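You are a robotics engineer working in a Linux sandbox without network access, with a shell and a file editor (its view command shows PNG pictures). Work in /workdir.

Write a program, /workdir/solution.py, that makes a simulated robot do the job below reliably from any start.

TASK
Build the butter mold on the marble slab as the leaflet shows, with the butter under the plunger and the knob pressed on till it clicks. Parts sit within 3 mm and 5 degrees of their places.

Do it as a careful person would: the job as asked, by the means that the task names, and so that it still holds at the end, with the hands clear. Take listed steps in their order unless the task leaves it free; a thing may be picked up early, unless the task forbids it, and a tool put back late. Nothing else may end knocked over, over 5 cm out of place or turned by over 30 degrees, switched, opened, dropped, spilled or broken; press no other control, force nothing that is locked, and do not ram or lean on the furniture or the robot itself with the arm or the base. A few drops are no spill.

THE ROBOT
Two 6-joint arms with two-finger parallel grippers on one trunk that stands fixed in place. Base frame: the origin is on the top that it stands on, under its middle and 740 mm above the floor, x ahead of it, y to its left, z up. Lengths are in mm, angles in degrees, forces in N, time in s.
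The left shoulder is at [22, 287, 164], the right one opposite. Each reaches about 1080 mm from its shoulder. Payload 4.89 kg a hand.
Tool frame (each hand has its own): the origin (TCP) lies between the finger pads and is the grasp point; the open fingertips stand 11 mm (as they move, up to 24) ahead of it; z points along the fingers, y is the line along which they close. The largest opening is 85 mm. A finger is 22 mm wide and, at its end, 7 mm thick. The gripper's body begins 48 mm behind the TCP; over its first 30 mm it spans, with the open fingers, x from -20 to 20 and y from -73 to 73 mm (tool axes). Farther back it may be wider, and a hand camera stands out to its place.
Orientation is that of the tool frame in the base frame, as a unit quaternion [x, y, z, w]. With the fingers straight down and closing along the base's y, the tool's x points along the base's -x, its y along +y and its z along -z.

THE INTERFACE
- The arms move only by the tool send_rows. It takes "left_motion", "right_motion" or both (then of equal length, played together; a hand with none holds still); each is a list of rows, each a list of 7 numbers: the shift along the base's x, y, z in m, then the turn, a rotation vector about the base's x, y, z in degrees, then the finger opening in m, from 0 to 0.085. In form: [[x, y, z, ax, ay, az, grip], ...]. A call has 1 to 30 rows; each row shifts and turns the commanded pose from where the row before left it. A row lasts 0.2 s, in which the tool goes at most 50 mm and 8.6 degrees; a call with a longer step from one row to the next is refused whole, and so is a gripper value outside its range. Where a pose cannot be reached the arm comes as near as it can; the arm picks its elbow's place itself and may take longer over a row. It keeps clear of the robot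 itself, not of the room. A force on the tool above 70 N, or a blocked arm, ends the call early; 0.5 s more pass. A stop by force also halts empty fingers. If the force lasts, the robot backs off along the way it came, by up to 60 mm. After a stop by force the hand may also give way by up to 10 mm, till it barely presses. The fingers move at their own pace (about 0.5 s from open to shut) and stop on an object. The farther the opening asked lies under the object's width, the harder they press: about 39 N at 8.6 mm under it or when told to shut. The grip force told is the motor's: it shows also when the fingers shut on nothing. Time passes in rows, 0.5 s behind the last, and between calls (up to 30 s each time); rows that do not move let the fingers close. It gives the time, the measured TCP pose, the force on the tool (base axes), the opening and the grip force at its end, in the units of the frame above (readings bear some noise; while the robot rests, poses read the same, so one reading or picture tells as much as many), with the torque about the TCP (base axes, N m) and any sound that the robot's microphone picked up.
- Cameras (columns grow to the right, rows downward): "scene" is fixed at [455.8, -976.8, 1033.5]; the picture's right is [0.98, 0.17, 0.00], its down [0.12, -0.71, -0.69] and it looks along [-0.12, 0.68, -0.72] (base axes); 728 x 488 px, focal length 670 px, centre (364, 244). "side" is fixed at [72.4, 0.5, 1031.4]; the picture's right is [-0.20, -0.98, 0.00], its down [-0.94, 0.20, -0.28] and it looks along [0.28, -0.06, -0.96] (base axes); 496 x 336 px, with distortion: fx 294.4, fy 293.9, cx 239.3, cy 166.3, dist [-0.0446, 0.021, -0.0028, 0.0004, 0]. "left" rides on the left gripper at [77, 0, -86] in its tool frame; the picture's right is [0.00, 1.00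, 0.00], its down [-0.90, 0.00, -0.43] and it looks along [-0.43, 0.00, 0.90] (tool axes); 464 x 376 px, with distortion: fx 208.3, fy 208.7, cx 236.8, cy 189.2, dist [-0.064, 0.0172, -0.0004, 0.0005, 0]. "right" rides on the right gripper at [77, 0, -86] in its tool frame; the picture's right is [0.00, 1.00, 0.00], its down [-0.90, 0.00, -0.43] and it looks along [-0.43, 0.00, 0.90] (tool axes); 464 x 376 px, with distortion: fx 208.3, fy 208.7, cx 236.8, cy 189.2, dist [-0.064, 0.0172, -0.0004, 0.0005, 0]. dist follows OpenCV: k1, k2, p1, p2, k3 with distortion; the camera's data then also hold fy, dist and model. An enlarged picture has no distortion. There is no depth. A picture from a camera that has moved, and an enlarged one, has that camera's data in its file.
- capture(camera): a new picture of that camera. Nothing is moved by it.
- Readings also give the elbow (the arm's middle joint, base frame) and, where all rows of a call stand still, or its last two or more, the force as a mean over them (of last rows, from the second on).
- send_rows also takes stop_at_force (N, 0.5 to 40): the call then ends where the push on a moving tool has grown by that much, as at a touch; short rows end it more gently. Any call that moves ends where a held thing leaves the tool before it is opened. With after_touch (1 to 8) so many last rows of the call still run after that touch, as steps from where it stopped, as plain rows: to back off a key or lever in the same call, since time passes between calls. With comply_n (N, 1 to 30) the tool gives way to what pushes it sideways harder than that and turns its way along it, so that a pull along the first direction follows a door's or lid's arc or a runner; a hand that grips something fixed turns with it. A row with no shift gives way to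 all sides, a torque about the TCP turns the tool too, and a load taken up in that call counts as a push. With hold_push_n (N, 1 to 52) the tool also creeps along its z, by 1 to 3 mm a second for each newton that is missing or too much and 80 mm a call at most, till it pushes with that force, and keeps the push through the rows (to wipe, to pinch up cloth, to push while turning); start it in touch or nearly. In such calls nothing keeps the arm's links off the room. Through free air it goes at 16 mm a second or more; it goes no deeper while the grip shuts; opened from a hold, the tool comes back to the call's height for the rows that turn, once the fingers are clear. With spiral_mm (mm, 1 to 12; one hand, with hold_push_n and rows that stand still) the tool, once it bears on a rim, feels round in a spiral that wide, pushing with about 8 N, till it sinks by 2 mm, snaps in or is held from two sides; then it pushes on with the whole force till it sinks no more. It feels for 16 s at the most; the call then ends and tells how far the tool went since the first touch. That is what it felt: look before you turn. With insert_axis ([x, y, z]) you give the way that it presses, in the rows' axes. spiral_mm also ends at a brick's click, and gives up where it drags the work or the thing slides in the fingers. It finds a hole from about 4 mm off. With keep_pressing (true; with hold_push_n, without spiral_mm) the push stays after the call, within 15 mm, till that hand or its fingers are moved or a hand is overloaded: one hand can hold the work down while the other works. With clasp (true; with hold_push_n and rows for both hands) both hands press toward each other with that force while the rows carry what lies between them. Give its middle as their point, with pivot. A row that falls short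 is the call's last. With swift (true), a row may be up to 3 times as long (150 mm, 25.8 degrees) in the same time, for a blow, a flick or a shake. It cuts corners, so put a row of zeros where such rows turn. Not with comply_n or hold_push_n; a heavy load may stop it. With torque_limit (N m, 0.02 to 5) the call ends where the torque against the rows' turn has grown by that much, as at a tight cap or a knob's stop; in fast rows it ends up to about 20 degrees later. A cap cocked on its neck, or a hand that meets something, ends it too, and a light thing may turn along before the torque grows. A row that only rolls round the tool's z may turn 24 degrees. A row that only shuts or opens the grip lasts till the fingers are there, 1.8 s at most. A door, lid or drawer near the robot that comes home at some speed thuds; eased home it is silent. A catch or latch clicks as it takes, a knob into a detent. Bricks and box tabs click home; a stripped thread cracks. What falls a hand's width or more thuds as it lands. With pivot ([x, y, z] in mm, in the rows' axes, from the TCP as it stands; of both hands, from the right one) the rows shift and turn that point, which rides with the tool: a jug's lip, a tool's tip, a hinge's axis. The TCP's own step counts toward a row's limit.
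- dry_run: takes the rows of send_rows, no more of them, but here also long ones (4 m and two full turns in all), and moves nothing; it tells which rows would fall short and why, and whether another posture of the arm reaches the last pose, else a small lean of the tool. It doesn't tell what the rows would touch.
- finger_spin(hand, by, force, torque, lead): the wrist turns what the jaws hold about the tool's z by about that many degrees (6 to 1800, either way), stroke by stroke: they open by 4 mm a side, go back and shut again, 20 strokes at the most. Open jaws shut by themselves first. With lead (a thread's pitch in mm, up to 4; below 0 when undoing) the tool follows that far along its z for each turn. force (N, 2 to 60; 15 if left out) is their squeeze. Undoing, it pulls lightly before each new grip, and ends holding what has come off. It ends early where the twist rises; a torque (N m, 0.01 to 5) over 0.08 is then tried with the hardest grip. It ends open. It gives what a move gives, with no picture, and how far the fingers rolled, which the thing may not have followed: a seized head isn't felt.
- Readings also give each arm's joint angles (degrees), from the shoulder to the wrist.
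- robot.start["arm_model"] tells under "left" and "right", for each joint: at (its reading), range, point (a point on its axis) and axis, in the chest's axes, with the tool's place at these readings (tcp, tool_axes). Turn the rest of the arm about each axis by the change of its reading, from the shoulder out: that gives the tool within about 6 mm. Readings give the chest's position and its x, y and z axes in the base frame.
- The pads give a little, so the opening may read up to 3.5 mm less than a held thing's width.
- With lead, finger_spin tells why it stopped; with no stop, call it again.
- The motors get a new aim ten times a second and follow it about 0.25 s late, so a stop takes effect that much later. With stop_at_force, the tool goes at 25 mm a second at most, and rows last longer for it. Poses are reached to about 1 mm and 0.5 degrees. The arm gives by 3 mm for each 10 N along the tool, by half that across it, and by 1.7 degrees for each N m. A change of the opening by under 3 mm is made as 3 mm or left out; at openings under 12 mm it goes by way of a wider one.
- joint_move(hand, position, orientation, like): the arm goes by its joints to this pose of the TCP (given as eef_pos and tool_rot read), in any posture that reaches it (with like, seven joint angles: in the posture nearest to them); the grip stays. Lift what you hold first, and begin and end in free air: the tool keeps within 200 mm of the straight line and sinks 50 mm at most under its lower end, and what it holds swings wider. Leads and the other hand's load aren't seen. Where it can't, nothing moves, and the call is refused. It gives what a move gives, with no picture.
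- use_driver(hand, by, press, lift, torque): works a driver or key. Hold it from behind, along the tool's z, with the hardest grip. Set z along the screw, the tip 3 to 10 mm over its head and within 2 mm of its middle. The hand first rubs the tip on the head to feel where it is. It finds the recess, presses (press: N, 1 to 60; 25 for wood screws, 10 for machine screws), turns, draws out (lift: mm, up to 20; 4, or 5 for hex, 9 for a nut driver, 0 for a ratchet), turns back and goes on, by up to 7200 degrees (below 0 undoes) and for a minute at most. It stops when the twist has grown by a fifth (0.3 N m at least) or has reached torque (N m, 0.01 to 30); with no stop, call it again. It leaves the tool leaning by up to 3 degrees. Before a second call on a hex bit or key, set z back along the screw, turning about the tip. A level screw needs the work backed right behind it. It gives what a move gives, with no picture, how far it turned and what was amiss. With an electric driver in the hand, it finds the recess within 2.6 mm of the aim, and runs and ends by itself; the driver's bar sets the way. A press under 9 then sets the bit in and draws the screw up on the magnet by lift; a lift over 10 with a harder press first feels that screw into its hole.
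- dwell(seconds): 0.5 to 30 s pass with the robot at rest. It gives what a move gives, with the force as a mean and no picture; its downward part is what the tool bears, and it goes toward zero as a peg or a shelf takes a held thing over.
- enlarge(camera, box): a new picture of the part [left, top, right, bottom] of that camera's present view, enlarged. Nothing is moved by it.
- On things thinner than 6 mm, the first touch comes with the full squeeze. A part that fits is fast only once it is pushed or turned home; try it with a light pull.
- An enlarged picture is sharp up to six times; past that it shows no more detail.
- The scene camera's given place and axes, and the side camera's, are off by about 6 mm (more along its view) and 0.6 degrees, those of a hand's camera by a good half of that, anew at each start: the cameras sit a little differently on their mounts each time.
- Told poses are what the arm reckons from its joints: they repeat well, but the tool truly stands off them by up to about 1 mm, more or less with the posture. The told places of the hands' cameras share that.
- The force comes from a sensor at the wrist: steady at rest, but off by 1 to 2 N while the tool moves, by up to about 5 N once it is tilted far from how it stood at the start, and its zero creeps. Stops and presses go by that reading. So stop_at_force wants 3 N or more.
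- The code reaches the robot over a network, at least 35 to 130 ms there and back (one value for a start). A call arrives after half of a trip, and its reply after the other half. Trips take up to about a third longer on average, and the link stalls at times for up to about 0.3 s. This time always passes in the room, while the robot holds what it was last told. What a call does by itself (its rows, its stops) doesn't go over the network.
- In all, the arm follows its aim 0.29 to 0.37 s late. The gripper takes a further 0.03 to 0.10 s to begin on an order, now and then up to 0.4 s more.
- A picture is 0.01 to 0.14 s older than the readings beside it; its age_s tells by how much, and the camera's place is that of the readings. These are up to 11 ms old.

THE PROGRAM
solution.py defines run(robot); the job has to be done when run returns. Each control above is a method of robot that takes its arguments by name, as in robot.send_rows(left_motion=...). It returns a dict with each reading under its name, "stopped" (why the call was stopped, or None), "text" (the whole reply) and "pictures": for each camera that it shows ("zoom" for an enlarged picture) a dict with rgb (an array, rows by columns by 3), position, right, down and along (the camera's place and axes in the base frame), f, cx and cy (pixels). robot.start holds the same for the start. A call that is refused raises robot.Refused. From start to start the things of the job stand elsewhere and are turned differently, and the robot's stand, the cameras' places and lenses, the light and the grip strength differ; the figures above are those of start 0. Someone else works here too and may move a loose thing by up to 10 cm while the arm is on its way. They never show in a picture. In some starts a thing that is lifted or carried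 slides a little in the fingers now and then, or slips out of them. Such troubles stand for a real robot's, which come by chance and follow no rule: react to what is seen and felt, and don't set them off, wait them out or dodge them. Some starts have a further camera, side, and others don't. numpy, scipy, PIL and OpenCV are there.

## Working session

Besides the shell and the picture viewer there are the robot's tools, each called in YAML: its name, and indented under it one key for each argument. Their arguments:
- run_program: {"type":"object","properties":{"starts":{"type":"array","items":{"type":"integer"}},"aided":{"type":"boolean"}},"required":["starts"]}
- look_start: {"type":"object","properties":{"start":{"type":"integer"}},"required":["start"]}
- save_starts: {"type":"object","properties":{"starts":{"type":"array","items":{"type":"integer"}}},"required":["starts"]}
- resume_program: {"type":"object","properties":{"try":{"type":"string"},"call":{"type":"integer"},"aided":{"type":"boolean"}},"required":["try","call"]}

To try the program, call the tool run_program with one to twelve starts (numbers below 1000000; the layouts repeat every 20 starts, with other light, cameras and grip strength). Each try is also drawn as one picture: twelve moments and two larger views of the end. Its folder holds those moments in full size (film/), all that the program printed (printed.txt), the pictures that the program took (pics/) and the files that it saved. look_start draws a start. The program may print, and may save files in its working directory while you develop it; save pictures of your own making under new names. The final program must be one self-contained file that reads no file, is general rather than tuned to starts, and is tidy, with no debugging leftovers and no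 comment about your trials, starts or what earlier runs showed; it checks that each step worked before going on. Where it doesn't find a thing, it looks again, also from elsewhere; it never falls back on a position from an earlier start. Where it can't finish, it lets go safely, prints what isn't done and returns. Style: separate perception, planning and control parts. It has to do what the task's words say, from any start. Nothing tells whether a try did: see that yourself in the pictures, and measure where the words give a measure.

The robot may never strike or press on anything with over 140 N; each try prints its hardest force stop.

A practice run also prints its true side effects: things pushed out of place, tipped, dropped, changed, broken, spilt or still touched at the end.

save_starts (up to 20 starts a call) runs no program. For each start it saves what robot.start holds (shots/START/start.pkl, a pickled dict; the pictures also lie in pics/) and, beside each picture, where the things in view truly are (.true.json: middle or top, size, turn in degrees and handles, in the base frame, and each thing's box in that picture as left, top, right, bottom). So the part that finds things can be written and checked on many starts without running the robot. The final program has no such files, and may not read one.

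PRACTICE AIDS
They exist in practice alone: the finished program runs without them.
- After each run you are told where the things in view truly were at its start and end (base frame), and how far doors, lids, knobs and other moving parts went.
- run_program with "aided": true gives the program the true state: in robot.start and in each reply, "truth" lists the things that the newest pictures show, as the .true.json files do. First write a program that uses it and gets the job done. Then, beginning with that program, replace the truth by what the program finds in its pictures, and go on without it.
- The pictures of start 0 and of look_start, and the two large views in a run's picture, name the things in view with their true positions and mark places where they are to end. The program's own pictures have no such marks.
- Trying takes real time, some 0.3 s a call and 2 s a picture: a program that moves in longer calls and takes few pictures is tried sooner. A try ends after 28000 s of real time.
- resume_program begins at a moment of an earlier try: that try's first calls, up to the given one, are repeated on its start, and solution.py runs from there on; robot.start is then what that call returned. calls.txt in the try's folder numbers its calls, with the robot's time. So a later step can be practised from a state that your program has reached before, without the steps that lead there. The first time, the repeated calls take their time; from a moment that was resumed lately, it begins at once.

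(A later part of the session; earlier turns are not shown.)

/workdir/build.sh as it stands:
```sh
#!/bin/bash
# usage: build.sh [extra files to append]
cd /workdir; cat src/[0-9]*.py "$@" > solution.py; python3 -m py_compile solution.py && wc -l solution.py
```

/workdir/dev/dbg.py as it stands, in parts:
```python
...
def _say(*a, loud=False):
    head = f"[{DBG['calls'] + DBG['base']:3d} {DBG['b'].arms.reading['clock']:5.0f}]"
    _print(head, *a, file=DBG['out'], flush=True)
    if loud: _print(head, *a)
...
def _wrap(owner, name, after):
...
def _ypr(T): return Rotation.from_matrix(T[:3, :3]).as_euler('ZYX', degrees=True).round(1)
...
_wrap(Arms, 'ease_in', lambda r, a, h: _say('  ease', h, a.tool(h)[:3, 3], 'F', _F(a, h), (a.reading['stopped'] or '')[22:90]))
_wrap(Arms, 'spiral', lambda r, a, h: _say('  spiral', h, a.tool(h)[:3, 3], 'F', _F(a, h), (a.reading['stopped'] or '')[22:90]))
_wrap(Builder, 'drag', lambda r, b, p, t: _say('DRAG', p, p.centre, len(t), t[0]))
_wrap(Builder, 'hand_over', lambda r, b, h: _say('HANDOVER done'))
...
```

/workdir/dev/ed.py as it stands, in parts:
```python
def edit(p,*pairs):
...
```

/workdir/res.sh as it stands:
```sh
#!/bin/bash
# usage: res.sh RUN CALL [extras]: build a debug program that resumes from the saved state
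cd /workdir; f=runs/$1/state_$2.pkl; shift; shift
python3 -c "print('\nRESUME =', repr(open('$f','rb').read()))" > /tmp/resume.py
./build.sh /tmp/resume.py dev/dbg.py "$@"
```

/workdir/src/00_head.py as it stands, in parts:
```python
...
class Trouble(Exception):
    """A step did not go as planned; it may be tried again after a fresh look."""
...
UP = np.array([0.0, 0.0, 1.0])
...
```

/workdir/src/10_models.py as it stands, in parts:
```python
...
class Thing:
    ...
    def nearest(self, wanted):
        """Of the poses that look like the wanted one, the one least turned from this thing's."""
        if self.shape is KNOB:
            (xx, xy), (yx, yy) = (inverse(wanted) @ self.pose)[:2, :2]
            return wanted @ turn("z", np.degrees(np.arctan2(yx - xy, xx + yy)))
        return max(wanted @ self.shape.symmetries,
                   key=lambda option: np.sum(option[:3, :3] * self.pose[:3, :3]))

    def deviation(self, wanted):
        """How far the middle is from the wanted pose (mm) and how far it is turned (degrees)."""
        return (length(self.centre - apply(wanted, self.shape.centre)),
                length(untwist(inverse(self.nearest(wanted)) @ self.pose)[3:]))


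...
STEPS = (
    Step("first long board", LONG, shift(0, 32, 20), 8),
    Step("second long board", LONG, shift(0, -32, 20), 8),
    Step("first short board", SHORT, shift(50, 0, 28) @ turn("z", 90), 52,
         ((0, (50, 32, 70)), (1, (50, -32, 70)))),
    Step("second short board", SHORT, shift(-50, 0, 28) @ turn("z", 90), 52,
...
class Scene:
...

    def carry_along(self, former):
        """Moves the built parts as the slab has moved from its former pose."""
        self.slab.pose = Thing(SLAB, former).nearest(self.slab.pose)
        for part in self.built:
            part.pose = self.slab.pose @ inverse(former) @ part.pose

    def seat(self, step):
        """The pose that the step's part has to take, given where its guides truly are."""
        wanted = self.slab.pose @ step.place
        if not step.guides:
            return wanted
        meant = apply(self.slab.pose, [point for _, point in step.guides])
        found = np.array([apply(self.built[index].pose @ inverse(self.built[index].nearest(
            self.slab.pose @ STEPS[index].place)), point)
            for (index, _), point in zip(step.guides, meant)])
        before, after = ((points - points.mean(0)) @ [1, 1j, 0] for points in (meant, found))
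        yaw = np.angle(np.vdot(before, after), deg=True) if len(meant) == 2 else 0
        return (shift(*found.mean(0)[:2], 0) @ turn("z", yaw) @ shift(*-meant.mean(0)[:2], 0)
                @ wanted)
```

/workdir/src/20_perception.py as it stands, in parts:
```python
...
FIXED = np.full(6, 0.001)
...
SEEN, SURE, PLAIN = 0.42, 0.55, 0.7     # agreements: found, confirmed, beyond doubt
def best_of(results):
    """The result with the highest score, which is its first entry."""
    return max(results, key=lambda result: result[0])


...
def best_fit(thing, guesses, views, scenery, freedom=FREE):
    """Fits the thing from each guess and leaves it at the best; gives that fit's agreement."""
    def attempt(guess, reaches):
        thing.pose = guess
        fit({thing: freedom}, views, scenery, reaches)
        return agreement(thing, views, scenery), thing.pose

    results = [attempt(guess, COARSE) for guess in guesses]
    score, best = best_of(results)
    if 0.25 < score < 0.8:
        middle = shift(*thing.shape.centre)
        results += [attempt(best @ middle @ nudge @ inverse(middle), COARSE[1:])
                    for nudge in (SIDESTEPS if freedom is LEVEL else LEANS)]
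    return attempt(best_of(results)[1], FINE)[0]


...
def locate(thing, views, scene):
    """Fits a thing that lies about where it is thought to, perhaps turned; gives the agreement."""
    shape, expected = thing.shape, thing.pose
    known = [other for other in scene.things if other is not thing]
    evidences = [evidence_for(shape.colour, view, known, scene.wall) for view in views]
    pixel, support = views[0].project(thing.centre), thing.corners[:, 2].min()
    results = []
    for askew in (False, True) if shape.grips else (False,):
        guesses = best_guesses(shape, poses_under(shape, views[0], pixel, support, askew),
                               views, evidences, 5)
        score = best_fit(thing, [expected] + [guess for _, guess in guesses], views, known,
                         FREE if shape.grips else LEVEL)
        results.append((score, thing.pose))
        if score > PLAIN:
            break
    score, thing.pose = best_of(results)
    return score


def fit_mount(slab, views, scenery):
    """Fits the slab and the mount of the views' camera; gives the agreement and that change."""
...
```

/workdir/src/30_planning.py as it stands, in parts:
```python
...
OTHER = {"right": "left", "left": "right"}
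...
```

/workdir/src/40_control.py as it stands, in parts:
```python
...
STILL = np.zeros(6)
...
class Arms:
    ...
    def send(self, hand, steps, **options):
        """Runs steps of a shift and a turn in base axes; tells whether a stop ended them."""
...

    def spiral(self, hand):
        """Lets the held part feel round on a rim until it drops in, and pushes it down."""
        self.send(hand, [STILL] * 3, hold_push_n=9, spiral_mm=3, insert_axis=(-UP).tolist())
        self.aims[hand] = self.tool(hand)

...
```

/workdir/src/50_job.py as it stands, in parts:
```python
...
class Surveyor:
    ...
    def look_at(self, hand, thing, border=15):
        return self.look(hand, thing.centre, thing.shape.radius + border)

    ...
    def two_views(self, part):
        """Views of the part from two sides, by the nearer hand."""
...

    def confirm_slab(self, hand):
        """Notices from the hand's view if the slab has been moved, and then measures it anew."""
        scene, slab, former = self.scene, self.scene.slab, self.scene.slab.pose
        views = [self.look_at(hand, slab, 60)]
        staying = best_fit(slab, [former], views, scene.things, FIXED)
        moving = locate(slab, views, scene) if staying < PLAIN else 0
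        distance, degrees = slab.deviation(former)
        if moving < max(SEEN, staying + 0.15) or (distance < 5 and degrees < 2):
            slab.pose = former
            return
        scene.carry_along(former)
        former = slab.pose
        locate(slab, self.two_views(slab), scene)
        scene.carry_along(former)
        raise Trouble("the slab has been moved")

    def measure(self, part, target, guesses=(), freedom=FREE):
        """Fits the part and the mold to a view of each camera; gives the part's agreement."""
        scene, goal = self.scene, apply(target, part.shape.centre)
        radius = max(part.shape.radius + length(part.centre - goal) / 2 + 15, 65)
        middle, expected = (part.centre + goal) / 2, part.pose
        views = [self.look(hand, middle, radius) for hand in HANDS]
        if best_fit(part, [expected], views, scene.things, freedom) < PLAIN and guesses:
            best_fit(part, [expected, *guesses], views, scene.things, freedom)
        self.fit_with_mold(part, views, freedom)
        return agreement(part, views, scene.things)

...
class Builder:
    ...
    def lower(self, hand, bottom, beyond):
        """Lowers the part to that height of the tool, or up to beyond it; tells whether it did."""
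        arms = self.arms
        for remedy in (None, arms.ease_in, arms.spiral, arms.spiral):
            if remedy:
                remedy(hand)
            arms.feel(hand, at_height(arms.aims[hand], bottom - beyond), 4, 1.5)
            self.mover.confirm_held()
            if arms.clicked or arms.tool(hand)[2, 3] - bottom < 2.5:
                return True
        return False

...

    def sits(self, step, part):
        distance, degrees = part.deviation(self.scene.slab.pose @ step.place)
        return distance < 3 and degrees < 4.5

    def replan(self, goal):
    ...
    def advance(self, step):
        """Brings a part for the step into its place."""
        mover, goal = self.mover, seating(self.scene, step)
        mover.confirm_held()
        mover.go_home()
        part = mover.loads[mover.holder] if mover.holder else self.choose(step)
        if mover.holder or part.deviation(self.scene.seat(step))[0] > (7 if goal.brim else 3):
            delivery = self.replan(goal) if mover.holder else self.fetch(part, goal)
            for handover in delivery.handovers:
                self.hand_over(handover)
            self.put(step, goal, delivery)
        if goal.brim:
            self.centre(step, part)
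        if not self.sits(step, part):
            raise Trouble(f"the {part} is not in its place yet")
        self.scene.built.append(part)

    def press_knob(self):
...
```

```bash
cd /workdir && cat src/30_planning.py | tail -n +341; ls runs | tail -15; ls runs/047_start1403 | grep -v jpg
```

```text
    costs = costs + travel @ [1, 1, 1, 1, 1, 0.5] / 150 + angle(tools[:, :3, 2], -UP) / 60
    usable = np.flatnonzero(in_range(joints_for(stance.hand, tools)))
    usable = usable[reachable(stance.hand, tools[usable], stance.opening)]
    ranked = []
    for index in usable[space.scene.cheapest(costs[usable], 400)]:
        if len(ranked) >= 4 and costs[index] > sorted(ranked)[0][0]:
            break
        if space.is_open(tools[index]):
            ranked.append((costs[index] + 8 * (1 - space.sees(tools[index], watch)), index))
    for _, index in sorted(ranked)[:6]:
        legs = space.route(tools[index])
        if legs:
            return legs
    return None


@dataclass
class Access:
    """How a hand comes at a part, to take it or to leave it, while the other hand stands by.

    With the fingers at the opening, it moves straight between outside and the tool pose;
    with the part in its fingers, straight between the tool pose and above.
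    """
    tool: np.ndarray
    opening: float
    other: Stance
    outside: np.ndarray
    above: np.ndarray = None


def slants_from_base(stance):
    """Directions that lead up and away from the arm's own base."""
    x, y, _ = stance.tool[:3, 3] - SHOULDER * MIRROR[stance.hand]
    return [bearing(np.degrees(np.arctan2(y, x)) + off, slant)
            for slant in (35, 60) for off in (0, 50, -50)]


def approach(scene, stance, other, margin):
    """How the open fingers get round the load at the stance, or away from it; or None."""
    place = {stance.load: stance.tool @ stance.hold}
    for play in (20, 13, 8):
        opening = min(stance.opening + play, WIDE_OPEN)
        space = Space(scene, Stance(stance.hand, stance.tool, opening), [other], place)
        if space.fits(stance.tool, margin):
            directions = [-stance.tool[:3, 2], UP, *slants_from_base(stance)]
            outside = space.way_out(directions, 45, margin)
            if outside is not None:
                return Access(stance.tool, opening, other, outside)
    return None


def access(scene, stance, other, directions, rise, margin):
    """The approach at the stance, and the load's way out along one of the directions; or None."""
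    way = approach(scene, stance, other, margin)
    above = way and Space(scene, stance, [other]).way_out(directions, rise, margin)
    return None if above is None else replace(way, above=above)


def strain(hand, tools):
    """A cost for each tool pose: it grows with the lean and near the ends of the joints' ranges."""
    joints, lean = joints_for(hand, tools), angle(tools[:, :3, 2], -UP)
    reserve = np.minimum(joints - JOINT_RANGE[:, 0], JOINT_RANGE[:, 1] - joints).min(1)
    cost = lean / 30 + (20 - reserve).clip(min=0) / 6 + abs(joints[:, 5]) / 300
    usable = in_range(joints) & (lean < 100)
    usable[usable] = reachable(hand, tools[usable], 40)
    return np.where(usable, cost, np.inf)


@dataclass
class Goal:
    """The poses of which a part is to get one, on a straight way down from entry above it.

    The fingers stay above the brim; where they have to, they let the part fall the rest.
    """
    poses: np.ndarray
    entry: float
    brim: float = 0.0

    def release(self, target, stance):
        """The stance in which the hand lets its load go."""
        tool = target @ inverse(stance.hold)
        lowest = apply(tool, gripper(round(stance.opening)).corners)[:, 2].min()
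        return replace(stance, tool=raised(tool, max(0, self.brim - lowest)))

    def strains(self, hand, grip_tools):
        """For each grip, the least strain with which the hand could place the part."""
        tools = (self.poses @ grip_tools[:, None]).reshape(-1, 4, 4)
        return strain(hand, tools).reshape(len(grip_tools), -1).min(1)


def seating(scene, step):
    seat = scene.seat(step)
    brim = seat[2, 3] + step.entry + 2 if step.shape is BUTTER else 0
    return Goal(seat @ step.shape.symmetries, step.entry, brim)


def free_spots(scene, part):
    """The roomiest spots on the table and the tray that lie apart and near the slab."""
    spots = [(x, y, 0) for x in range(160, 480, 20) for y in range(-380, 400, 20)]
    for tray in scene.loose(TRAY):
        spots += list(apply(tray.pose, [(x, y, 8) for x in (-40, 0, 40) for y in (10, 40)]))
    spots = np.array(spots, float)
    room = np.min([thing.distance(spots + 2 * UP, 150) for thing in scene.things
                   if thing is not part and thing.shape is not TRAY], axis=0)
    for tray in scene.loose(TRAY):
        room = np.where(spots[:, 2] < 4, np.minimum(room, tray.distance(spots, 150)), room)
    chosen = []
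    for index in np.argsort(length(spots - scene.slab.centre) / 8 - room.clip(max=110)):
        if room[index] > 35 and all(length(spots[index] - spot) > 70 for spot in chosen):
            chosen.append(spots[index])
    return chosen[:7]


def parking(scene, part, rest):
    """The goal of laying the part down on a free spot, in that way of resting."""
    shape, others = part.shape, [thing for thing in scene.things if thing is not part]
    lying = [shift(*spot) @ turn("z", yaw) @ shape.grounded(rest)
             for spot in free_spots(scene, part) for yaw in range(0, 360, 30)]
    clear = [place for place in lying if all(
        thing.distance(apply(raised(place, 9), shape.skin), 9).min() > 8 for thing in others)]
    return Goal((np.reshape(clear, (-1, 1, 4, 4)) @ shape.symmetries).reshape(-1, 4, 4), 5)


@dataclass
class Handover:
    """The taker's stance, and how the fingers of each hand get round the part or away from it."""
    taker: Stance
    giving: Access
    taking: Access


@dataclass
class Delivery:
    """How a held part gets to its target: through the handovers, then by the access."""
    target: np.ndarray
    way: Access
    handovers: tuple = ()


def plan_placing(scene, stance, goal):
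    """The delivery of the held part to the cheapest of the goal's poses; or None."""
    for index in scene.cheapest(strain(stance.hand, goal.poses @ inverse(stance.hold)), 12):
        target = goal.poses[index]
        way = access(scene, goal.release(target, stance), resting(OTHER[stance.hand]), [UP],
                     round(goal.entry) + 20, 1.5)
        if way:
            return Delivery(target, way)
    return None


def holding(hand, part, grip):
    return Stance(hand, part.pose @ grip.tool, grip.width, part, inverse(grip.tool))


@functools.lru_cache(maxsize=None)
def fists_on(shape):
    """For each of the shape's grips, the centres of the open gripper's balls."""
    return np.concatenate([hand_balls(grip.tool[None], grip.width + 10)[0] for grip in shape.grips])


def can_share(one, two):
    """Whether either hand can open and close on the part while the other one holds it."""
    return all(Thing(gripper(round(shut.opening)), inverse(shut.hold)).distance(
        apply(inverse(wide.hold), gripper(round(wide.opening) + 8).skin), 4).min() > 3
        for shut, wide in ((one, two), (two, one)))


def plan_meeting(scene, giver, taker):
    """The handover at a place in the air where both hands can hold the part; or None."""
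    def stances_at(place):
        return [replace(stance, tool=place @ inverse(stance.hold)) for stance in (giver, taker)]

    spaces = [Space(scene, stance, [resting(OTHER[stance.hand])]) for stance in (giver, taker)]
    places = MEETING_PLACES @ shift(*-giver.load.shape.centre)
    costs = sum(strain(stance.hand, stance.tool) for stance in stances_at(places))
    places = places[scene.cheapest(costs + MEETING_PLACES[:, 2, 3] / 150, 800)]
    if len(places):
        one, two = stances_at(places)
        places = places[apart(one, two) & spaces[0].arm_fits(one.tool)
                        & spaces[1].arm_fits(two.tool)]
    for one, two in map(stances_at, places[:15]):
        if spaces[0].is_open(one.tool) and spaces[1].is_open(two.tool):
            taking = approach(scene, two, one, 3)
            giving = taking and approach(scene, one, two, 3)
            if giving:
                return Handover(two, giving, taking)
    return None


def plan_delivery(scene, giver, goal, handovers):
    """The delivery of the held part with so many changes of hands; or None."""
    if not handovers:
        return plan_placing(scene, giver, goal)
    shape, hand = giver.load.shape, OTHER[giver.hand]
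    centres, radii = hand_balls(inverse(giver.hold)[None], giver.opening + 10)
    gaps = (length(fists_on(shape)[:, :, None] - centres) - radii - radii[:, None]).min((1, 2))
    costs = np.where(gaps > 0, shape.grip_costs + (10 - gaps).clip(min=0) / 3, np.inf)
    if handovers == 1:
        indices = scene.cheapest(costs + goal.strains(hand, shape.grip_tools))
    else:
        indices = scene.cheapest(costs)[::7]
    takers = (holding(hand, giver.load, shape.grips[index]) for index in indices)
    for taker in itertools.islice(filter(functools.partial(can_share, giver), takers), 20):
        rest = plan_delivery(scene, taker, goal, handovers - 1)
        first = rest and plan_meeting(scene, giver, taker)
        if first:
            return replace(rest, handovers=(first, *rest.handovers))
    return None


def finger_room(scene, part, tool, width):
    """How far the fingers, a little open round the part, are from the other things."""
    points = apply(tool, gripper(round(width) + 8, False).skin)
    return min(thing.distance(points, 10).min() for thing in scene.things if thing is not part)


def pickings(scene, parts, goal=None):
    """The stances in which a hand can take one of the parts, with their accesses, cheapest first.

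    With a goal, only those from which the hand may reach that too.
    """
    stances, costs = [], []
    for hand, part in itertools.product(HANDS, parts):
        shape = part.shape
        stances += [holding(hand, part, grip) for grip in shape.grips]
        costs += list(strain(hand, part.pose @ shape.grip_tools) + shape.grip_costs
                      + length(part.centre - HOME[hand][:3, 3]) / 200
                      + (goal.strains(hand, shape.grip_tools) if goal else 0))
    ranked = [stances[index] for index in scene.cheapest(np.array(costs))]
    roomy = (stance for stance in ranked if stance.fingers().corners[:, 2].min() > 0.5
             and finger_room(scene, stance.load, stance.tool, stance.opening) > 1)
    for stand_by, some in zip((resting, reared), itertools.tee(roomy)):
        for stance in some:
            way = access(scene, stance, stand_by(OTHER[stance.hand]),
                         [UP, *slants_from_base(stance)], 30, 1)
            if way:
                yield stance, way


def plan_pick(scene, parts, goal):
    """The stance, the access and the delivery that bring one of the parts to the goal; or None."""
    for handovers, count in ((0, 40), (1, 12), (2, 3)):
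        options = pickings(scene, parts, None if handovers else goal)
        for stance, way in itertools.islice(options, count):
            delivery = plan_delivery(scene, stance, goal, handovers)
            at_home = Stance(stance.hand, HOME[stance.hand], way.opening)
            if delivery and Space(scene, at_home, [way.other]).route(way.outside):
                return stance, way, delivery
    return None


def plan_touch(scene, part, opening, leans, travel=np.zeros(3)):
    """The access with which fingertips stand on the part's top and can then travel; or None.

    Gives the hand too. Fingers that are apart should stand in line with the part's length.
    """
    plumb = part.centre + np.arange(80, -30, -0.25)[:, None] * UP
    top = plumb[np.argmax(part.distance(plumb, 1) <= 0)]
    ways = [grip for yaw in range(0, 180, 15)
            for grip in grips(opening, top, 0, leans, turn("z", yaw))]
    tools = np.array([grip.tool for grip in ways])
    extra = [grip.cost for grip in ways] - abs(tools[:, :3, 1] @ part.pose[:3, 0]) * opening / 5
    costs = np.array([strain(hand, tools) + strain(hand, shift(*travel) @ tools) + extra
                      for hand in HANDS])
    for side, index in zip(*np.unravel_index(scene.cheapest(costs.ravel(), 150), costs.shape)):
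        hand, tool = HANDS[side], tools[index]
        stance, other = Stance(hand, raised(tool, 3), opening), resting(OTHER[hand])
        space = Space(scene, stance, [other])
        if space.fits(line(stance.tool, shift(*travel) @ stance.tool), 0.5):
            outside = space.way_out([UP, *slants_from_base(stance)], 20, 0.5)
            if outside is not None:
                return hand, Access(tool, opening, other, outside)
    return None


def settled(part):
    """The pose in which the part would rest if nothing propped it up."""
    ups = [part.pose[:3, :3] @ (rest @ same)[2, :3]
           for rest in part.shape.rests for same in part.shape.symmetries]
    righting = Rotation.align_vectors([UP], [max(ups, key=lambda up: up[2])])[0].as_matrix()
    return (shift(*part.centre[:2], max(0, part.corners[:, 2].min()))
            @ part.shape.grounded(pose(righting @ part.pose[:3, :3])))


def drags_into_the_clear(scene, part):
    """Level ways for a hemmed-in part, first those that leave the most room for a grip."""
    shape, others = part.shape, [thing for thing in scene.things if thing is not part]
    flat = settled(part)
    tools = flat @ shape.grip_tools
    upright = [index for index in np.argsort(angle(tools[:, :3, 2], -UP) / 5 + shape.grip_costs)
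               if apply(tools[index], gripper(shape.grips[index].width).corners)[:, 2].min() > 0]
    upright = upright[:24]

    def room(place, travel):
        points = apply(raised(place, 2.5), shape.skin) + travel
        return min(0, *(thing.distance(points, 3).min() for thing in others))

    def passable(travel):
        return room(part.pose, travel) > room(part.pose, 0) - 1 - length(travel) / 40

    def merit(travel):
        moved = shift(*travel) @ tools[upright]
        strains = np.min([strain(hand, moved) for hand in HANDS], axis=0).clip(max=12)
        rooms = [finger_room(scene, part, tool, shape.grips[index].width)
                 for tool, index in zip(moved, upright)]
        return (max(np.clip(rooms, -8, 8) - strains, default=0) + 3 * room(flat, travel)
                - length(travel) / 50 - length(part.centre + travel - scene.slab.centre) / 150)

    travels = []
    for azimuth in heading(part.pose) + np.arange(0, 360, 7.5):
        steps = np.arange(5, 221, 5)[:, None] * bearing(azimuth, 90)
        travels += list(itertools.takewhile(passable, steps))[1::4]
    return sorted(travels, key=merit, reverse=True)

046_start97
046_start98
046_start99
047_start1100
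047_start1201
047_start1302
047_start1403
047_start1504
047_start1605
047_start1706
047_start1807
047_start1908
047_start2009
047_start2110
047_start2211
calls.txt
film
film.png
log.txt
pics
printed.txt
solution.py
state_126.pkl
state_158.pkl
state_52.pkl
state_90.pkl
```

```bash
cd /workdir && cat runs/047_start1403/log.txt | cut -c1-200 | head -150
```

```text
[  8     8]   fit slab 0.95 [322.   28.8  14. ] [102.1  -0.    0. ] # 1 0.6s spot
[ 17    28]   mount 0.90 [314.41  25.65  14.  ] [102.2  -0.   -0. ] [-1.09  1.45  5.22  0.05  0.26  0.02] # 2 5.0s
[ 27    55]   mount 0.91 [315.3   25.27  14.  ] [102.2  -0.   -0. ] [-2.   -2.16 -5.88  0.36 -0.18 -0.16] # 3 4.9s
[ 30    64]   fit long board 0.85 [417.7 270.5  36.6] [79.1  0.1  0.1] # 4 0.6s spot
[ 31    64]   fit long board 0.93 [311.7 290.7  36.3] [79.1  0.2 -0.5] # 5 0.6s spot
[ 33    64]   fit long board 0.90 [417.8 270.5  36.7] [79.   0.2 -0.4] # 6 0.6s spot
[ 35    64]   fit short board 0.78 [365.1 280.6  40.2] [79.3 -0.2 -0.4] # 7 0.7s spot
[ 36    64]   fit short board 0.80 [258.4 300.8  39.9] [79.3  0.1  0.1] # 8 0.5s spot
[ 37    64]   fit short board 0.77 [260.3 300.6  40. ] [79.2 -0.4 -6. ] # 9 0.4s spot
[ 39    64]   fit short board 0.78 [365.1 280.5  40.2] [79.2 -0.2 -0.4] # 10 0.9s spot
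[ 41    64]   fit butter 0.96 [ 392.6 -165.3   21.5] [101.5   0.8   2. ] # 11 0.5s spot
[ 43    64]   fit plunger 0.91 [ 365.5 -339.4   40.1] [139.8   0.1   0.1] # 12 0.6s spot
[ 45    64]   fit yoke 0.93 [ 204.  -284.    12.8] [147.2   1.9 -17.2] # 13 0.2s spot
[ 47    64]   fit knob 0.93 [ 233.7 -143.4   24. ] [2.2 2.6 4.9] # 14 0.4s spot
[ 49    64]   fit rack 0.81 [338.8 285.5  10. ] [79.3 -0.  -0. ] # 15 1.4s spot
[ 50    64]   fit rack 0.64 [ 332.6 -223.9   10. ] [101.9   0.   -0. ] # 16 1.4s spot
[ 52    64]   fit tray 0.88 [ 335.7 -233.6    9. ] [-78.2  -0.   -0. ] # 17 0.9s spot
[ 52    64] STATE 0 built
[ 54    64] plan_pick ('left', 'long board', array([418., 271.,  59.]), 'lean', 0, 'open', 30, '', 'handovers', 0, 'seat lean', 0) 0.4s
[ 58    94]   fit long board 0.93 [416.7 270.5  36.9] [79.2 -0.  -0.1] # 18 1.0s locate
[ 58    94] plan_pick ('left', 'long board', array([417., 271.,  60.]), 'lean', 0, 'open', 30, '', 'handovers', 0, 'seat lean', 0) 0.2s
[ 59    98]   fingers left 30 gap 30.0 N 0.1
[ 62   108]   fit long board 0.96 [417.2 271.3  36.8] [79.2 -0.4  0.1] # 19 0.1s confirm_unmoved
[ 63   112]   feel left free left [-0.16 -0.39 -1.71] F [ 0.1  0.4 -0.1] 
[ 64   113]   fingers left 0 gap 9.9 N 43.6
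[ 69   133]   fit slab 0.91 [315.3  25.3  14. ] [102.2  -0.   -0. ] # 20 0.2s confirm_slab
[ 71   133]   measure long board 0.87 off [-0.2   1.11 66.2  -0.14 -0.16  0.03] # 21 0.6s 
[ 72   137]   feel left free left [-1.24  0.39 -1.8 ] F [-0.3  1.1 -0.1] 
[ 74   137]   measure long board 0.87 off [ 0.49  1.39 13.83  0.39 -0.27  0.1 ] # 22 0.7s 
[ 75   139]   feel left free left [-0.85  1.23 -1.73] F [ 0.2  0.9 -0.6] 
[ 77   139]   measure long board 0.87 off [ 1.4   0.81 13.4  -0.06 -0.13  0.09] # 23 0.6s 
[ 78   141]   feel left free left [-0.12  1.27 -0.9 ] F [ 0.5  0.9 -0.4] 
[ 80   141]   measure long board 0.86 off [ 1.1  -0.31 13.23 -0.17 -0.06  0.13] # 24 0.6s 
[ 81   142]   feel left free left [-0.08  1.06 -1.34] F [ 0.8  0.6 -0.2] 
[ 82   144]   feel left stop left [-0.36  0.05 -8.34] F [0.5 0.5 0.6] 
[ 83   147]   ease left [284.3  17.6  77.9] F [1.1 1.7 3.4] 
[ 84   148]   feel left stop left [-0.3  -0.4  -6.64] F [ 1.1 -0.6 -0.8] 
[ 85   148]       >> send_rows None ['the left tool went since the first touch: [-0.7, 2.0, -1.3]']
[ 85   165]   spiral left [283.6  19.4  72.4] F [0.8 7.4 6.8] 
[ 86   166]   feel left free left [ 0.1   0.1  -1.44] F [1. 8. 9.] 
[ 87   168]   fingers left 30 gap 30.4 N 0.0
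[ 90   170]   measure long board 0.92 off [-1.81 -1.01  0.26  0.14  0.06 -1.52] # 25 0.6s 
[ 90   170] STATE 1 built
[100   195]   fit long board 0.92 [311.  290.5  36.7] [79.2  0.1 -0. ] # 26 1.1s locate
[100   195] plan_pick ('left', 'long board', array([311., 291.,  59.]), 'lean', 0, 'open', 30, '', 'handovers', 0, 'seat lean', 0) 0.3s
[101   198]   fingers left 30 gap 30.4 N 0.0
[104   206]   fit long board 0.97 [311.  291.5  36.7] [79.2 -0.5  0.1] # 27 0.2s confirm_unmoved
[105   209]   feel left free left [ 0.56  1.11 -0.69] F [-0.1  0.4 -0.1] 
[106   210]   fingers left 0 gap 9.9 N 43.9
[111   236]   fit slab 0.38 [315.3  25.3  14. ] [102.2  -0.   -0. ] # 28 0.6s confirm_slab
[111   236]   fit slab 0.77 [312.1  26.6  14. ] [100.7  -0.   -0. ] # 29 1.6s locate
[113   236]   measure long board 0.87 off [ 0.09 -0.22 64.28 -0.59 -0.18  0.03] # 30 0.8s 
[114   242]   feel left free left [ 1.11 -1.43  0.42] F [ 0.3 -0.7 -0.6] 
[116   242]   measure long board 0.88 off [-1.34 -0.95 11.69 -0.01 -0.02  0.03] # 31 0.7s 
[117   244]   feel left free left [ 1.2  -1.13  0.11] F [-0.1 -0.1 -0.8] 
[118   245]   feel left stop left [ -0.24  -0.11 -10.09] F [0.5 0.1 0.2] 
[119   248]   ease left [345.1  34.1  79.9] F [1.  1.5 7.1] 
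[120   249]   feel left stop left [ 0.    0.   -9.79] F [ 1.  -0.1  0.9] 
[121   249]       >> send_rows stopped in row 3 (left hand): it sank and bears again, or is held from two sides; the commanded pose is now the measured one ['the left tool went since the first touch: 
[121   253]   spiral left [344.5  32.1  73.9] F [ 0.3 -0.1 -0.1]  hand): it sank and bears again, or is held from two sides; the comm
[122   254]   feel left stop left [ 0.    0.   -3.69] F [0.3 0.5 0.5] 
[123   256]   fingers left 30 gap 30.0 N 0.0
[126   257]   measure long board 0.91 off [ 0.17 -1.17  0.31  0.22 -0.14 -1.7 ] # 32 0.6s 
[126   257] STATE 2 built
[131   270] plan_pick ('left', 'short board', array([365., 281.,  51.]), 'lean', 0, 'open', 30, '', 'handovers', 0, 'seat lean', 0) 0.3s
[135   283]   fit short board 0.86 [363.2 280.8  41.3] [79.2 -0.   0.1] # 33 1.0s locate
[135   283] plan_pick ('left', 'short board', array([363., 281.,  52.]), 'lean', 0, 'open', 30, '', 'handovers', 0, 'seat lean', 0) 0.3s
[136   286]   fingers left 30 gap 29.7 N 0.0
[139   297]   fit short board 0.82 [364.2 281.7  41.5] [79.2 -0.3 -0. ] # 34 0.1s confirm_unmoved
[140   301]   feel left free left [ 1.18  1.49 -1.43] F [-0.1  0.   0. ] 
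[141   302]   fingers left 0 gap 9.9 N 43.6
[145   318]   fit slab 0.52 [315.3  25.3  14. ] [102.2  -0.   -0. ] # 35 0.5s confirm_slab
[145   318]   fit slab 0.83 [312.3  25.6  14. ] [100.8  -0.   -0. ] # 36 0.7s locate
[147   318]   measure short board 0.79 off [ 1.83 -0.79 96.35  0.16 -0.02  0.3 ] # 37 0.9s 
[148   322]   feel left free left [0.14 0.37 0.45] F [0.2 0.  0.2] 
[150   322]   measure short board 0.78 off [-0.34 -0.25 55.85  0.29 -0.05  0.15] # 38 1.6s 
[151   325]   feel left free left [ 0.11  0.62 -0.05] F [0.  0.1 0.2] 
[152   331]   feel left stop left [ -0.21   0.4  -25.85] F [ 0.8  0.  -0.6] 
[153   333]   ease left [302.5  74.2  76.9] F [ 0.4  0.1 -0.2] 
[154   335]   feel left stop left [-0.4  -0.1  -2.95] F [0.2 0.5 1. ] 
[155   336]   fingers left 30 gap 30.0 N 0.1
[158   338]   measure short board 0.73 off [0.07 0.06 0.52 0.49 0.12 0.43] # 39 1.6s 
[158   338] STATE 3 built
[167   361]   fit short board 0.80 [256.5 301.4  41.1] [79.  -0.1  0.2] # 40 1.0s locate
[167   361] plan_pick ('left', 'short board', array([257., 301.,  52.]), 'lean', 0, 'open', 30, '', 'handovers', 0, 'seat lean', 0) 0.3s
[168   364]   fingers left 30 gap 30.0 N 0.0
[170   369]   fit short board 0.82 [257.  302.4  41.1] [79.  -0.6  0.1] # 41 0.2s confirm_unmoved
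[171   373]   feel left free left [-0.77  0.36  0.24] F [0.3 0.1 0.3] 
[172   374]   fingers left 0 gap 9.9 N 43.4
[176   389]   fit slab 0.34 [315.3  25.3  14. ] [102.2  -0.   -0. ] # 42 0.7s confirm_slab
[176   389]   fit slab 0.56 [312.8  25.3  14. ] [100.8  -0.   -0. ] # 43 1.7s locate
[178   389]   measure short board 0.81 off [ 0.32  0.14 82.45  0.3  -0.98 -0.09] # 44 6.9s 
[178   389] Trying again: the short board has slid in the fingers.
[183   412]   fit slab 0.32 [315.3  25.3  14. ] [102.2  -0.   -0. ] # 45 0.6s confirm_slab
[183   412]   fit slab 0.58 [312.6  25.   14. ] [100.7  -0.   -0. ] # 46 1.5s locate
[185   412]   measure short board 0.78 off [ 0.09 -0.33 95.95 -0.15  0.41 -0.17] # 47 1.5s 
[186   419]   feel left free left [-0.14  0.07 -0.35] F [-0.6  0.4 -0.3] 
[188   419]   measure short board 0.81 off [ 0.44 -0.2  56.16  0.13 -0.15 -0.15] # 48 1.0s 
[189   421]   feel left free left [-0.36  0.35 -0.36] F [-0.3  0.3  0.1] 
[191   430]   feel left stop left [ 0.21  0.38 -2.36] F [-0.5  0.6  0.9] 
[192   432]   fingers left 29.9 gap 29.7 N 0.1
[195   433]   measure short board 0.76 off [ 0.2  -0.36 -0.    0.05 -0.22 -0.27] # 49 1.8s 
[195   433] Trying again: the short board is not in its place yet.
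[204   454]   fit short board 0.64 [321.8 -23.7  61.4] [10.3  0.1  0.2] # 50 1.9s locate
[204   454]   fit short board 0.64 [321.8 -23.7  61.4] [10.3  0.1  0.2] # 51 1.8s locate
[204   454] Trying again: the short board is not in its place yet.
[211   472]   fit short board 0.75 [321.7 -23.7  61.7] [10.5 -0.1 -0. ] # 52 1.8s locate
[211   472] Trying again: the short board is not in its place yet.
[218   485]   fit short board 0.66 [321.6 -23.6  61.3] [10.4  0.1  0.3] # 53 1.9s locate
[218   485]   fit short board 0.67 [321.6 -23.6  61.3] [10.4  0.2  0.3] # 54 1.6s locate
[218   485] Trying again: the short board is not in its place yet.
[225   501]   fit short board 0.65 [321.5 -23.7  61.3] [10.3  0.1  0.3] # 55 1.6s locate
[225   501]   fit short board 0.65 [321.5 -23.7  61.3] [10.3  0.1  0.3] # 56 1.7s locate
[225   501] Trying again: the short board is not in its place yet.
[232   519]   fit short board 0.64 [321.7 -23.5  61.3] [10.3  0.1  0.1] # 57 1.7s locate
[232   519]   fit short board 0.64 [321.7 -23.5  61.3] [10.3  0.1  0.1] # 58 1.5s locate
[232   519] Trying again: the short board is not in its place yet.
[239   534]   fit short board 0.64 [321.6 -23.6  61.2] [10.3  0.1  0.4] # 59 1.7s locate
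[239   534]   fit short board 0.64 [321.6 -23.6  61.2] [10.3  0.1  0.4] # 60 1.8s locate
[239   534] Trying again: the short board is not in its place yet.
[246   551]   fit short board 0.64 [321.8 -23.8  61.6] [10.3  0.2  0.1] # 61 1.7s locate
[246   551]   fit short board 0.65 [321.9 -23.8  61.6] [10.3  0.2  0. ] # 62 1.8s locate
[246   551] Trying again: the short board is not in its place yet.
[253   566]   fit short board 0.66 [321.7 -23.7  61.5] [10.4  0.1  0.2] # 63 1.9s locate
[253   566]   fit short board 0.66 [321.7 -23.8  61.5] [10.4  0.1  0.2] # 64 1.8s locate
[253   566] Trying again: the short board is not in its place yet.
[260   582]   fit short board 0.64 [321.6 -23.7  61.6] [10.4  0.1  0.2] # 65 2.0s locate
[260   582]   fit short board 0.64 [321.6 -23.7  61.6] [10.4  0.1  0.2] # 66 1.8s locate
[260   582] Trying again: the short board is not in its place yet.
[267   598]   fit short board 0.65 [321.4 -23.5  61.5] [10.3  0.1  0.2] # 67 1.9s locate
[267   598]   fit short board 0.65 [321.4 -23.5  61.5] [10.3  0.1  0.2] # 68 1.8s locate
[267   598] Trying again: the short board is not in its place yet.
[267   598] Stopped: the same step went wrong too often.
[268   606] Not done: the second short board is not in its place; the butter is not in its place; the plunger is not in its place; the yoke is not in its place; the knob is not in its place; the knob 
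[268   606] END built 3
```

```bash
cd /workdir && grep -h -B4 -A1 "  spiral " runs/04[0-7]_*/log.txt | grep -v "measure\|fingers" | cut -c1-260 | sed 's/the commanded pose is now the measured one//' | head -150
```

```text
[104   183]   feel left stop left [-0.42  0.49 -9.17] F [-0.3 -0.5  0.5] 
[105   185]   ease left [249.4  62.8  77.9] F [-2.3 -0.1  5.8] 
[106   186]   feel left stop left [ 0.1  -0.1  -8.67] F [-1.8  0.8  3. ] 
[107   189]   spiral left [248.5  63.9  71.5] F [-0.4 -0.1  0.5]  hand): it sank and bears again, or is held from two sides; the comm
[108   190]   feel left stop left [-0.1   0.   -2.37] F [-0.5  0.8  1.7] 
--
[ 92   172]   feel left stop left [-0.03 -0.38 -8.14] F [ 0.8 -0.9  0.1] 
[ 93   174]   ease left [223.5  93.1  73.7] F [-0.6 -3.1  4.8] 
[ 94   176]   feel left stop left [ 0.    0.1  -5.14] F [ 0.2 -0.3  1. ] 
[ 95   184]   spiral left [223.   94.4  69.7] F [ 0.1 -1.4  0.2]  hand): it sank and bears again, or is held from two sides; the comm
[ 96   186]   feel left stop left [-0.1   0.1  -1.34] F [ 0.5 -0.3  0.1] 
--
[111   236]   feel left stop left [-0.47  0.89 -8.82] F [0.  0.1 0.8] 
[112   238]   ease left [287.2   9.9  78.3] F [-1.  -0.3  5.4] 
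[113   239]   feel left stop left [ 0.    0.   -7.02] F [ 0.7 -0.1  0.7] 
[114   239]       >> send_rows None ['the left tool went since the first touch: [-2.6, 1.0, -1.3]']
[114   257]   spiral left [284.7  10.9  71.5] F [3.2 4.7 8.2] 
[115   258]   feel left free left [ 0.    0.   -0.92] F [3.  4.8 8.4] 
--
[ 75   126]   feel left stop left [-0.53  0.17 -9.13] F [-2.   0.6  0.4] 
[ 76   128]   ease left [234.4 -30.   77.7] F [-2.9  1.2  5.2] 
[ 77   129]   feel left stop left [ 0.    0.   -8.43] F [-1.3  0.   0.4] 
[ 78   132]   spiral left [234.4 -29.9  71.8] F [-1.   0.5 -0.3]  hand): it sank and bears again, or is held from two sides; the comm
[ 79   133]   feel left stop left [ 0.    0.   -2.43] F [-1.1  1.3  0.7] 
--
[139   270]   feel left stop left [  0.51   0.15 -50.96] F [-0.4  0.8 -0.4] 
[140   272]   ease left [274.9  13.6 102.8] F [-0.5  1.7  0.7] 
[141   275]   feel left stop left [ -0.5   -0.4  -25.16] F [-0.9  0.6 -0.7] 
[142   282]   spiral left [275.8  15.8  72.6] F [-0.4 -1.5  0.1]  hand): it sank and bears again, or is held from two sides; the comm
[143   283]   feel left stop left [-0.2   0.2  -2.06] F [-0.4 -0.9  0.5] 
--
[188   397]   feel left stop left [  0.21  -0.04 -25.44] F [-0.5  1.3  0.9] 
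[189   399]   ease left [260.2 -12.4  97.6] F [-1.8  2.1  6.4] 
[190   400]   feel left stop left [  0.1   -0.2  -24.64] F [-0.4  1.  -0.4] 
[191   404]   spiral left [260.7 -12.   74.2] F [-0.9  1.   1.1]  hand): it sank and bears again, or is held from two sides; the comm
[192   405]   feel left stop left [ 0.    0.   -1.54] F [-0.9  0.6  1. ] 
--
[108   193]   feel left stop left [ 0.68  0.76 -8.2 ] F [0.1 0.5 0.1] 
[109   195]   ease left [233.2  81.9  75.2] F [-0.1  2.   3.7] 
[110   196]   feel left stop left [ 0.6  0.1 -4.8] F [-0.1 -0.8 -0.4] 
[111   196]       >> send_rows None ['the left tool went since the first touch: [-1.2, 1.0, -3.0]']
[111   214]   spiral left [231.6  82.5  70.8] F [1.3 5.1 8.9] 
[112   214]   feel left free left [ 0.3  0.  -1. ] F [ 2.2  6.7 11.6] 
--
[143   298]   feel left stop left [ 0.19 -0.   -8.36] F [-1.  -0.5  0.7] 
[144   301]   ease left [293.8  67.   76.4] F [-4.4  0.7  8.9] 
[145   302]   feel left stop left [ 0.1  -0.7  -5.46] F [-0.5 -0.4 -0.7] 
[146   309]   spiral left [292.   67.7  70.2] F [ 0.  -1.4 -0.1]  hand): it sank and bears again, or is held from two sides; the comm
[147   310]   feel left stop left [-0.2   0.1  -1.26] F [ 0.4 -0.5  0. ] 
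--
[ 76   130]   feel left stop left [ 0.05  0.23 -8.08] F [-1.1  0.   0. ] 
[ 77   133]   ease left [285.1 -55.4  74. ] F [-1.2  3.3  5.3] 
[ 78   134]   feel left stop left [ 0.    0.   -4.68] F [-0.1  0.  -0.6] 
[ 79   141]   spiral left [284.6 -56.5  70.5] F [0.1 1.  0. ]  hand): it sank and bears again, or is held from two sides; the comm
[ 80   142]   feel left stop left [-0.1  -0.1  -1.68] F [-0.2  0.5 -0.1] 
--
[ 89   156]   feel left stop left [ 0.2   0.38 -7.7 ] F [0.  0.7 1.2] 
[ 90   158]   ease left [223.7  92.8  76.4] F [-0.7  2.5  5.3] 
[ 91   160]   feel left stop left [-0.1 -0.6 -4.9] F [-0.1  1.   1. ] 
[ 92   166]   spiral left [222.3  92.8  71.3] F [ 0.8 -0.1  0.3]  hand): it sank and bears again, or is held from two sides; the comm
[ 93   167]   feel left stop left [-0.2 -0.2 -1.5] F [0.5 0.6 0.9] 
--
[130   249]   feel left stop left [-0.1   0.19 -9.89] F [-0.2  0.3  1.3] 
[131   251]   ease left [286.8  95.1  78.3] F [-0.9  1.   7.5] 
[132   252]   feel left stop left [ 0.   -0.1  -9.69] F [-0.2  0.3  1.4] 
[133   260]   spiral left [288.9  95.3  70.3] F [-0.4  0.4  3.6]  hand): it sank and bears again, or is held from two sides; the comm
[134   262]   feel left stop left [-0.1   0.   -1.69] F [0.1 1.1 1.8] 
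--
[164   336]   feel left stop left [ -0.6    0.59 -26.3 ] F [-0.1  0.3  1.7] 
[165   338]   ease left [253.1 142.8  95.5] F [-1.2  1.2  6.5] 
[166   339]   feel left stop left [  0.1  -0.1 -25.8] F [0.1 0.4 1.7] 
[167   344]   spiral left [252.  143.2  71.8] F [0.5 0.4 1. ]  hand): it sank and bears again, or is held from two sides; the comm
[168   346]   feel left stop left [ 0.1  0.  -2.1] F [0.1 0.3 1.1] 
--
[ 82   144]   feel left stop left [-0.36  0.05 -8.34] F [0.5 0.5 0.6] 
[ 83   147]   ease left [284.3  17.6  77.9] F [1.1 1.7 3.4] 
[ 84   148]   feel left stop left [-0.3  -0.4  -6.64] F [ 1.1 -0.6 -0.8] 
[ 85   148]       >> send_rows None ['the left tool went since the first touch: [-0.7, 2.0, -1.3]']
[ 85   165]   spiral left [283.6  19.4  72.4] F [0.8 7.4 6.8] 
[ 86   166]   feel left free left [ 0.1   0.1  -1.44] F [1. 8. 9.] 
--
[118   245]   feel left stop left [ -0.24  -0.11 -10.09] F [0.5 0.1 0.2] 
[119   248]   ease left [345.1  34.1  79.9] F [1.  1.5 7.1] 
[120   249]   feel left stop left [ 0.    0.   -9.79] F [ 1.  -0.1  0.9] 
[121   253]   spiral left [344.5  32.1  73.9] F [ 0.3 -0.1 -0.1]  hand): it sank and bears again, or is held from two sides; the comm
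[122   254]   feel left stop left [ 0.    0.   -3.69] F [0.3 0.5 0.5] 
--
[116   196]   feel left stop left [-0.88  0.41 -9.06] F [-0.5  0.2  0.2] 
[117   199]   ease left [226.9  60.5  78.2] F [-2.9  1.3  7.5] 
[118   200]   feel left stop left [ 0.4  -0.2  -7.56] F [-0.1  0.4 -0.8] 
[119   200]       >> send_rows None ['the left tool went since the first touch: [0.9, 3.7, -0.9]']
[119   218]   spiral left [227.8  64.4  71.3] F [-14.   -5.2  11.3] 
[120   218]   feel left free left [ 0.    0.   -1.36] F [-13.8  -3.8  14.1] 
--
[212   454]   feel left stop left [ -0.13  -0.17 -24.71] F [-1.6  0.9  2. ] 
[213   456]   ease left [258.7  11.   97.6] F [-2.5  1.9  6.8] 
[214   458]   feel left stop left [ -0.1    0.   -24.31] F [-1.5  1.2  1.9] 
[215   462]   spiral left [258.2  11.4  74.1] F [-1.4 -0.2  1. ]  hand): it sank and bears again, or is held from two sides; the comm
[216   463]   feel left stop left [ 0.    0.   -0.81] F [-1.2  0.   1.5] 
--
[128   250]   feel left stop left [-0.15  1.   -7.7 ] F [-1.1  0.9  1.4] 
[129   253]   ease left [302.3  79.7  78.3] F [-1.9  2.9  5.9] 
[130   254]   feel left stop left [ 0.1  0.  -7.3] F [-0.7  0.9  0.6] 
[131   257]   spiral left [301.5  79.9  72.3] F [-0.4  0.3  1.5]  hand): it sank and bears again, or is held from two sides; the comm
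[132   259]   feel left stop left [ 0.  -0.1 -1.4] F [-0.1  0.2  0.5] 
```

```bash
cd /workdir && rm -rf src_v6 && cp -r src src_v6 && PYTHONPATH=dev python3 - <<'EOF'
from ed import edit
edit('src/10_models.py',
 (('    def carry_along(self, former):', '    def seat(self, step):'), ''))
edit('src/20_perception.py',
 ('''    score, thing.pose = best_of(results)
    return score


def fit_mount''', '''    score, best = best_of(results)
    thing.pose = Thing(shape, expected).nearest(best)
    return score


def fit_mount'''))
edit('src/40_control.py',
 ('''    def spiral(self, hand):
        """Lets the held part feel round on a rim until it drops in, and pushes it down."""
        self.send(hand, [STILL] * 3, hold_push_n=9, spiral_mm=3, insert_axis=(-UP).tolist())''',
  '''    def spiral(self, hand, width):
        """Lets the held part feel round on a rim until it drops in, and pushes it down."""
        self.send(hand, [STILL] * 3, hold_push_n=9, spiral_mm=width, insert_axis=(-UP).tolist())'''))
edit('src/50_job.py',
 (('    def confirm_slab(self, hand):', '    def measure(self, part, target'), '''    def inspect_mold(self, views=None):
        """Finds the slab's pose anew; the built parts go with it."""
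        scene, slab, former = self.scene, self.scene.slab, self.scene.slab.pose
        if locate(slab, views or self.two_views(slab), scene) < SEEN:
            slab.pose = former
        for step, part in zip(STEPS, scene.built):
            part.pose = part.nearest(slab.pose @ step.place)

    def confirm_slab(self, hand):
        """Notices from the hand's view if the slab has been nudged or moved, and follows it."""
        scene, slab, former = self.scene, self.scene.slab, self.scene.slab.pose
        views = [self.look_at(hand, slab, 60)]
        staying = best_fit(slab, [former], views, scene.things, FIXED)
        if staying > PLAIN or locate(slab, views, scene) < max(SEEN, staying + 0.15):
            slab.pose = former
            return
        self.inspect_mold(views + [self.look_at(OTHER[hand], slab, 60)])
        distance, degrees = slab.deviation(former)
        if distance > 5 or degrees > 2:
            self.inspect_mold()
            raise Trouble("the slab has been moved")

'''),
 ('''        for remedy in (None, arms.ease_in, arms.spiral, arms.spiral):
''', '''        spirals = [functools.partial(arms.spiral, width=width) for width in (2, 3)]
        for remedy in (None, arms.ease_in, *spirals):
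'''),
 ('''    def sits(self, step, part):
        distance, degrees = part.deviation(self.scene.slab.pose @ step.place)
        return distance < 3 and degrees < 4.5
''', '''    def sits(self, step, part, leeway=3):
        distance, degrees = part.deviation(self.scene.slab.pose @ step.place)
        return distance < leeway and degrees < 5
'''),
 ('''        if mover.holder or part.deviation(self.scene.seat(step))[0] > (7 if goal.brim else 3):
''', '''        if mover.holder or not self.sits(step, part, 7 if goal.brim else 3):
'''),
 ('''        if not self.sits(step, part):
            raise Trouble(f"the {part} is not in its place yet")
''', '''        if not self.sits(step, part):
            self.eyes.inspect_mold()
            raise Trouble(f"the {part} is not in its place yet")
'''))
edit('dev/dbg.py', ("lambda r, a, h: _say('  spiral', h,", "lambda r, a, h, width: _say('  spiral', width, h,"),
 ("_wrap(Builder, 'drag'", "_wrap(Surveyor, 'inspect_mold', lambda r, e, v=None: _say('MOLD', 'own views' if v is None else 'as they stand', e.scene.slab.centre, _ypr(e.scene.slab.pose), loud=True))\n_wrap(Builder, 'drag'"))
EOF
grep -n carry_along src/*.py dev/*.py; ./res.sh 047_start1403 90
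```

```text
dev/exp15.py:7:        former = sc.slab.pose; _say('TRUE SLAB', sc.slab.centre, _ypr(former), loud=True); sc.slab.pose = shift(f[0], f[1], 0) @ former @ turn('z', f[2]); sc.carry_along(former)
2448 solution.py
```

resume_program:
  try: "047_start1403"
  call: 90

```text
start 1403: the program ran to its end; ended at 734 s after 239 calls; force stops 0; side effects: none; picture: runs/048_start1403/film.png
truly, at the start (base frame, mm): marble slab middle [315.0, 25.0, 14.0], turned -78.0 degrees; long mold board middle [417.0, 270.0, 38.0], turned -101.0 degrees; short mold board middle [364.0, 280.0, 42.0], turned -101.0 degrees; long mold board middle [311.0, 290.0, 38.0], turned -101.0 degrees; short mold board middle [258.0, 300.0, 42.0], turned -101.0 degrees; cold butter block middle [392.0, -166.0, 23.0], turned -78.0 degrees; butter plunger middle [365.0, -339.0, 42.0], turned 140.0 degrees; mold yoke middle [204.0, -284.0, 16.0], turned -33.0 degrees; plunger knob middle [234.0, -145.0, 26.0], turned -14.0 degrees; butter mold leaflet middle [591.0, -28.0, 133.0], turned -90.0 degrees; green rack board middle [337.0, 285.0, 10.0], turned -101.0 degrees; green parts board middle [335.0, -234.0, 9.0], turned -78.0 degrees; ball of twine middle [626.0, 560.0, 35.0], turned -160.0 degrees
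truly, at the end (base frame, mm): marble slab middle [313.0, 26.0, 14.0], turned -79.0 degrees; long mold board middle [281.0, 19.0, 50.0], turned 101.0 degrees; short mold board middle [303.0, 74.0, 62.0], turned -169.0 degrees; long mold board middle [344.0, 31.0, 50.0], turned 101.0 degrees; short mold board middle [322.0, -24.0, 62.0], turned -169.0 degrees; cold butter block middle [311.0, 25.0, 43.0], turned -79.0 degrees; butter plunger middle [314.0, 26.0, 92.0], turned -79.0 degrees; mold yoke middle [313.0, 26.0, 86.0], turned -79.0 degrees; plunger knob middle [314.0, 26.0, 133.0], turned -4.0 degrees; green parts board middle [335.0, -234.0, 9.0], turned -78.0 degrees; green rack board middle [336.0, 285.0, 10.0], turned -101.0 degrees; butter mold leaflet middle [591.0, -28.0, 133.0], turned -90.0 degrees
[111   226] MOLD as they stand [312.45  25.73  14.  ] [100.7  -0.   -0. ]
[176   369] Trying again: the short board has slid in the fingers.
[329   734] The butter mold is built.
[329   734] END built 8
```

```bash
cd /workdir && echo "Surveyor.confirm_slab = lambda s, h: None" > dev/exp_noconfirm.py && ./res.sh 047_start1403 158 dev/exp_noconfirm.py
```

```text
2449 solution.py
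```

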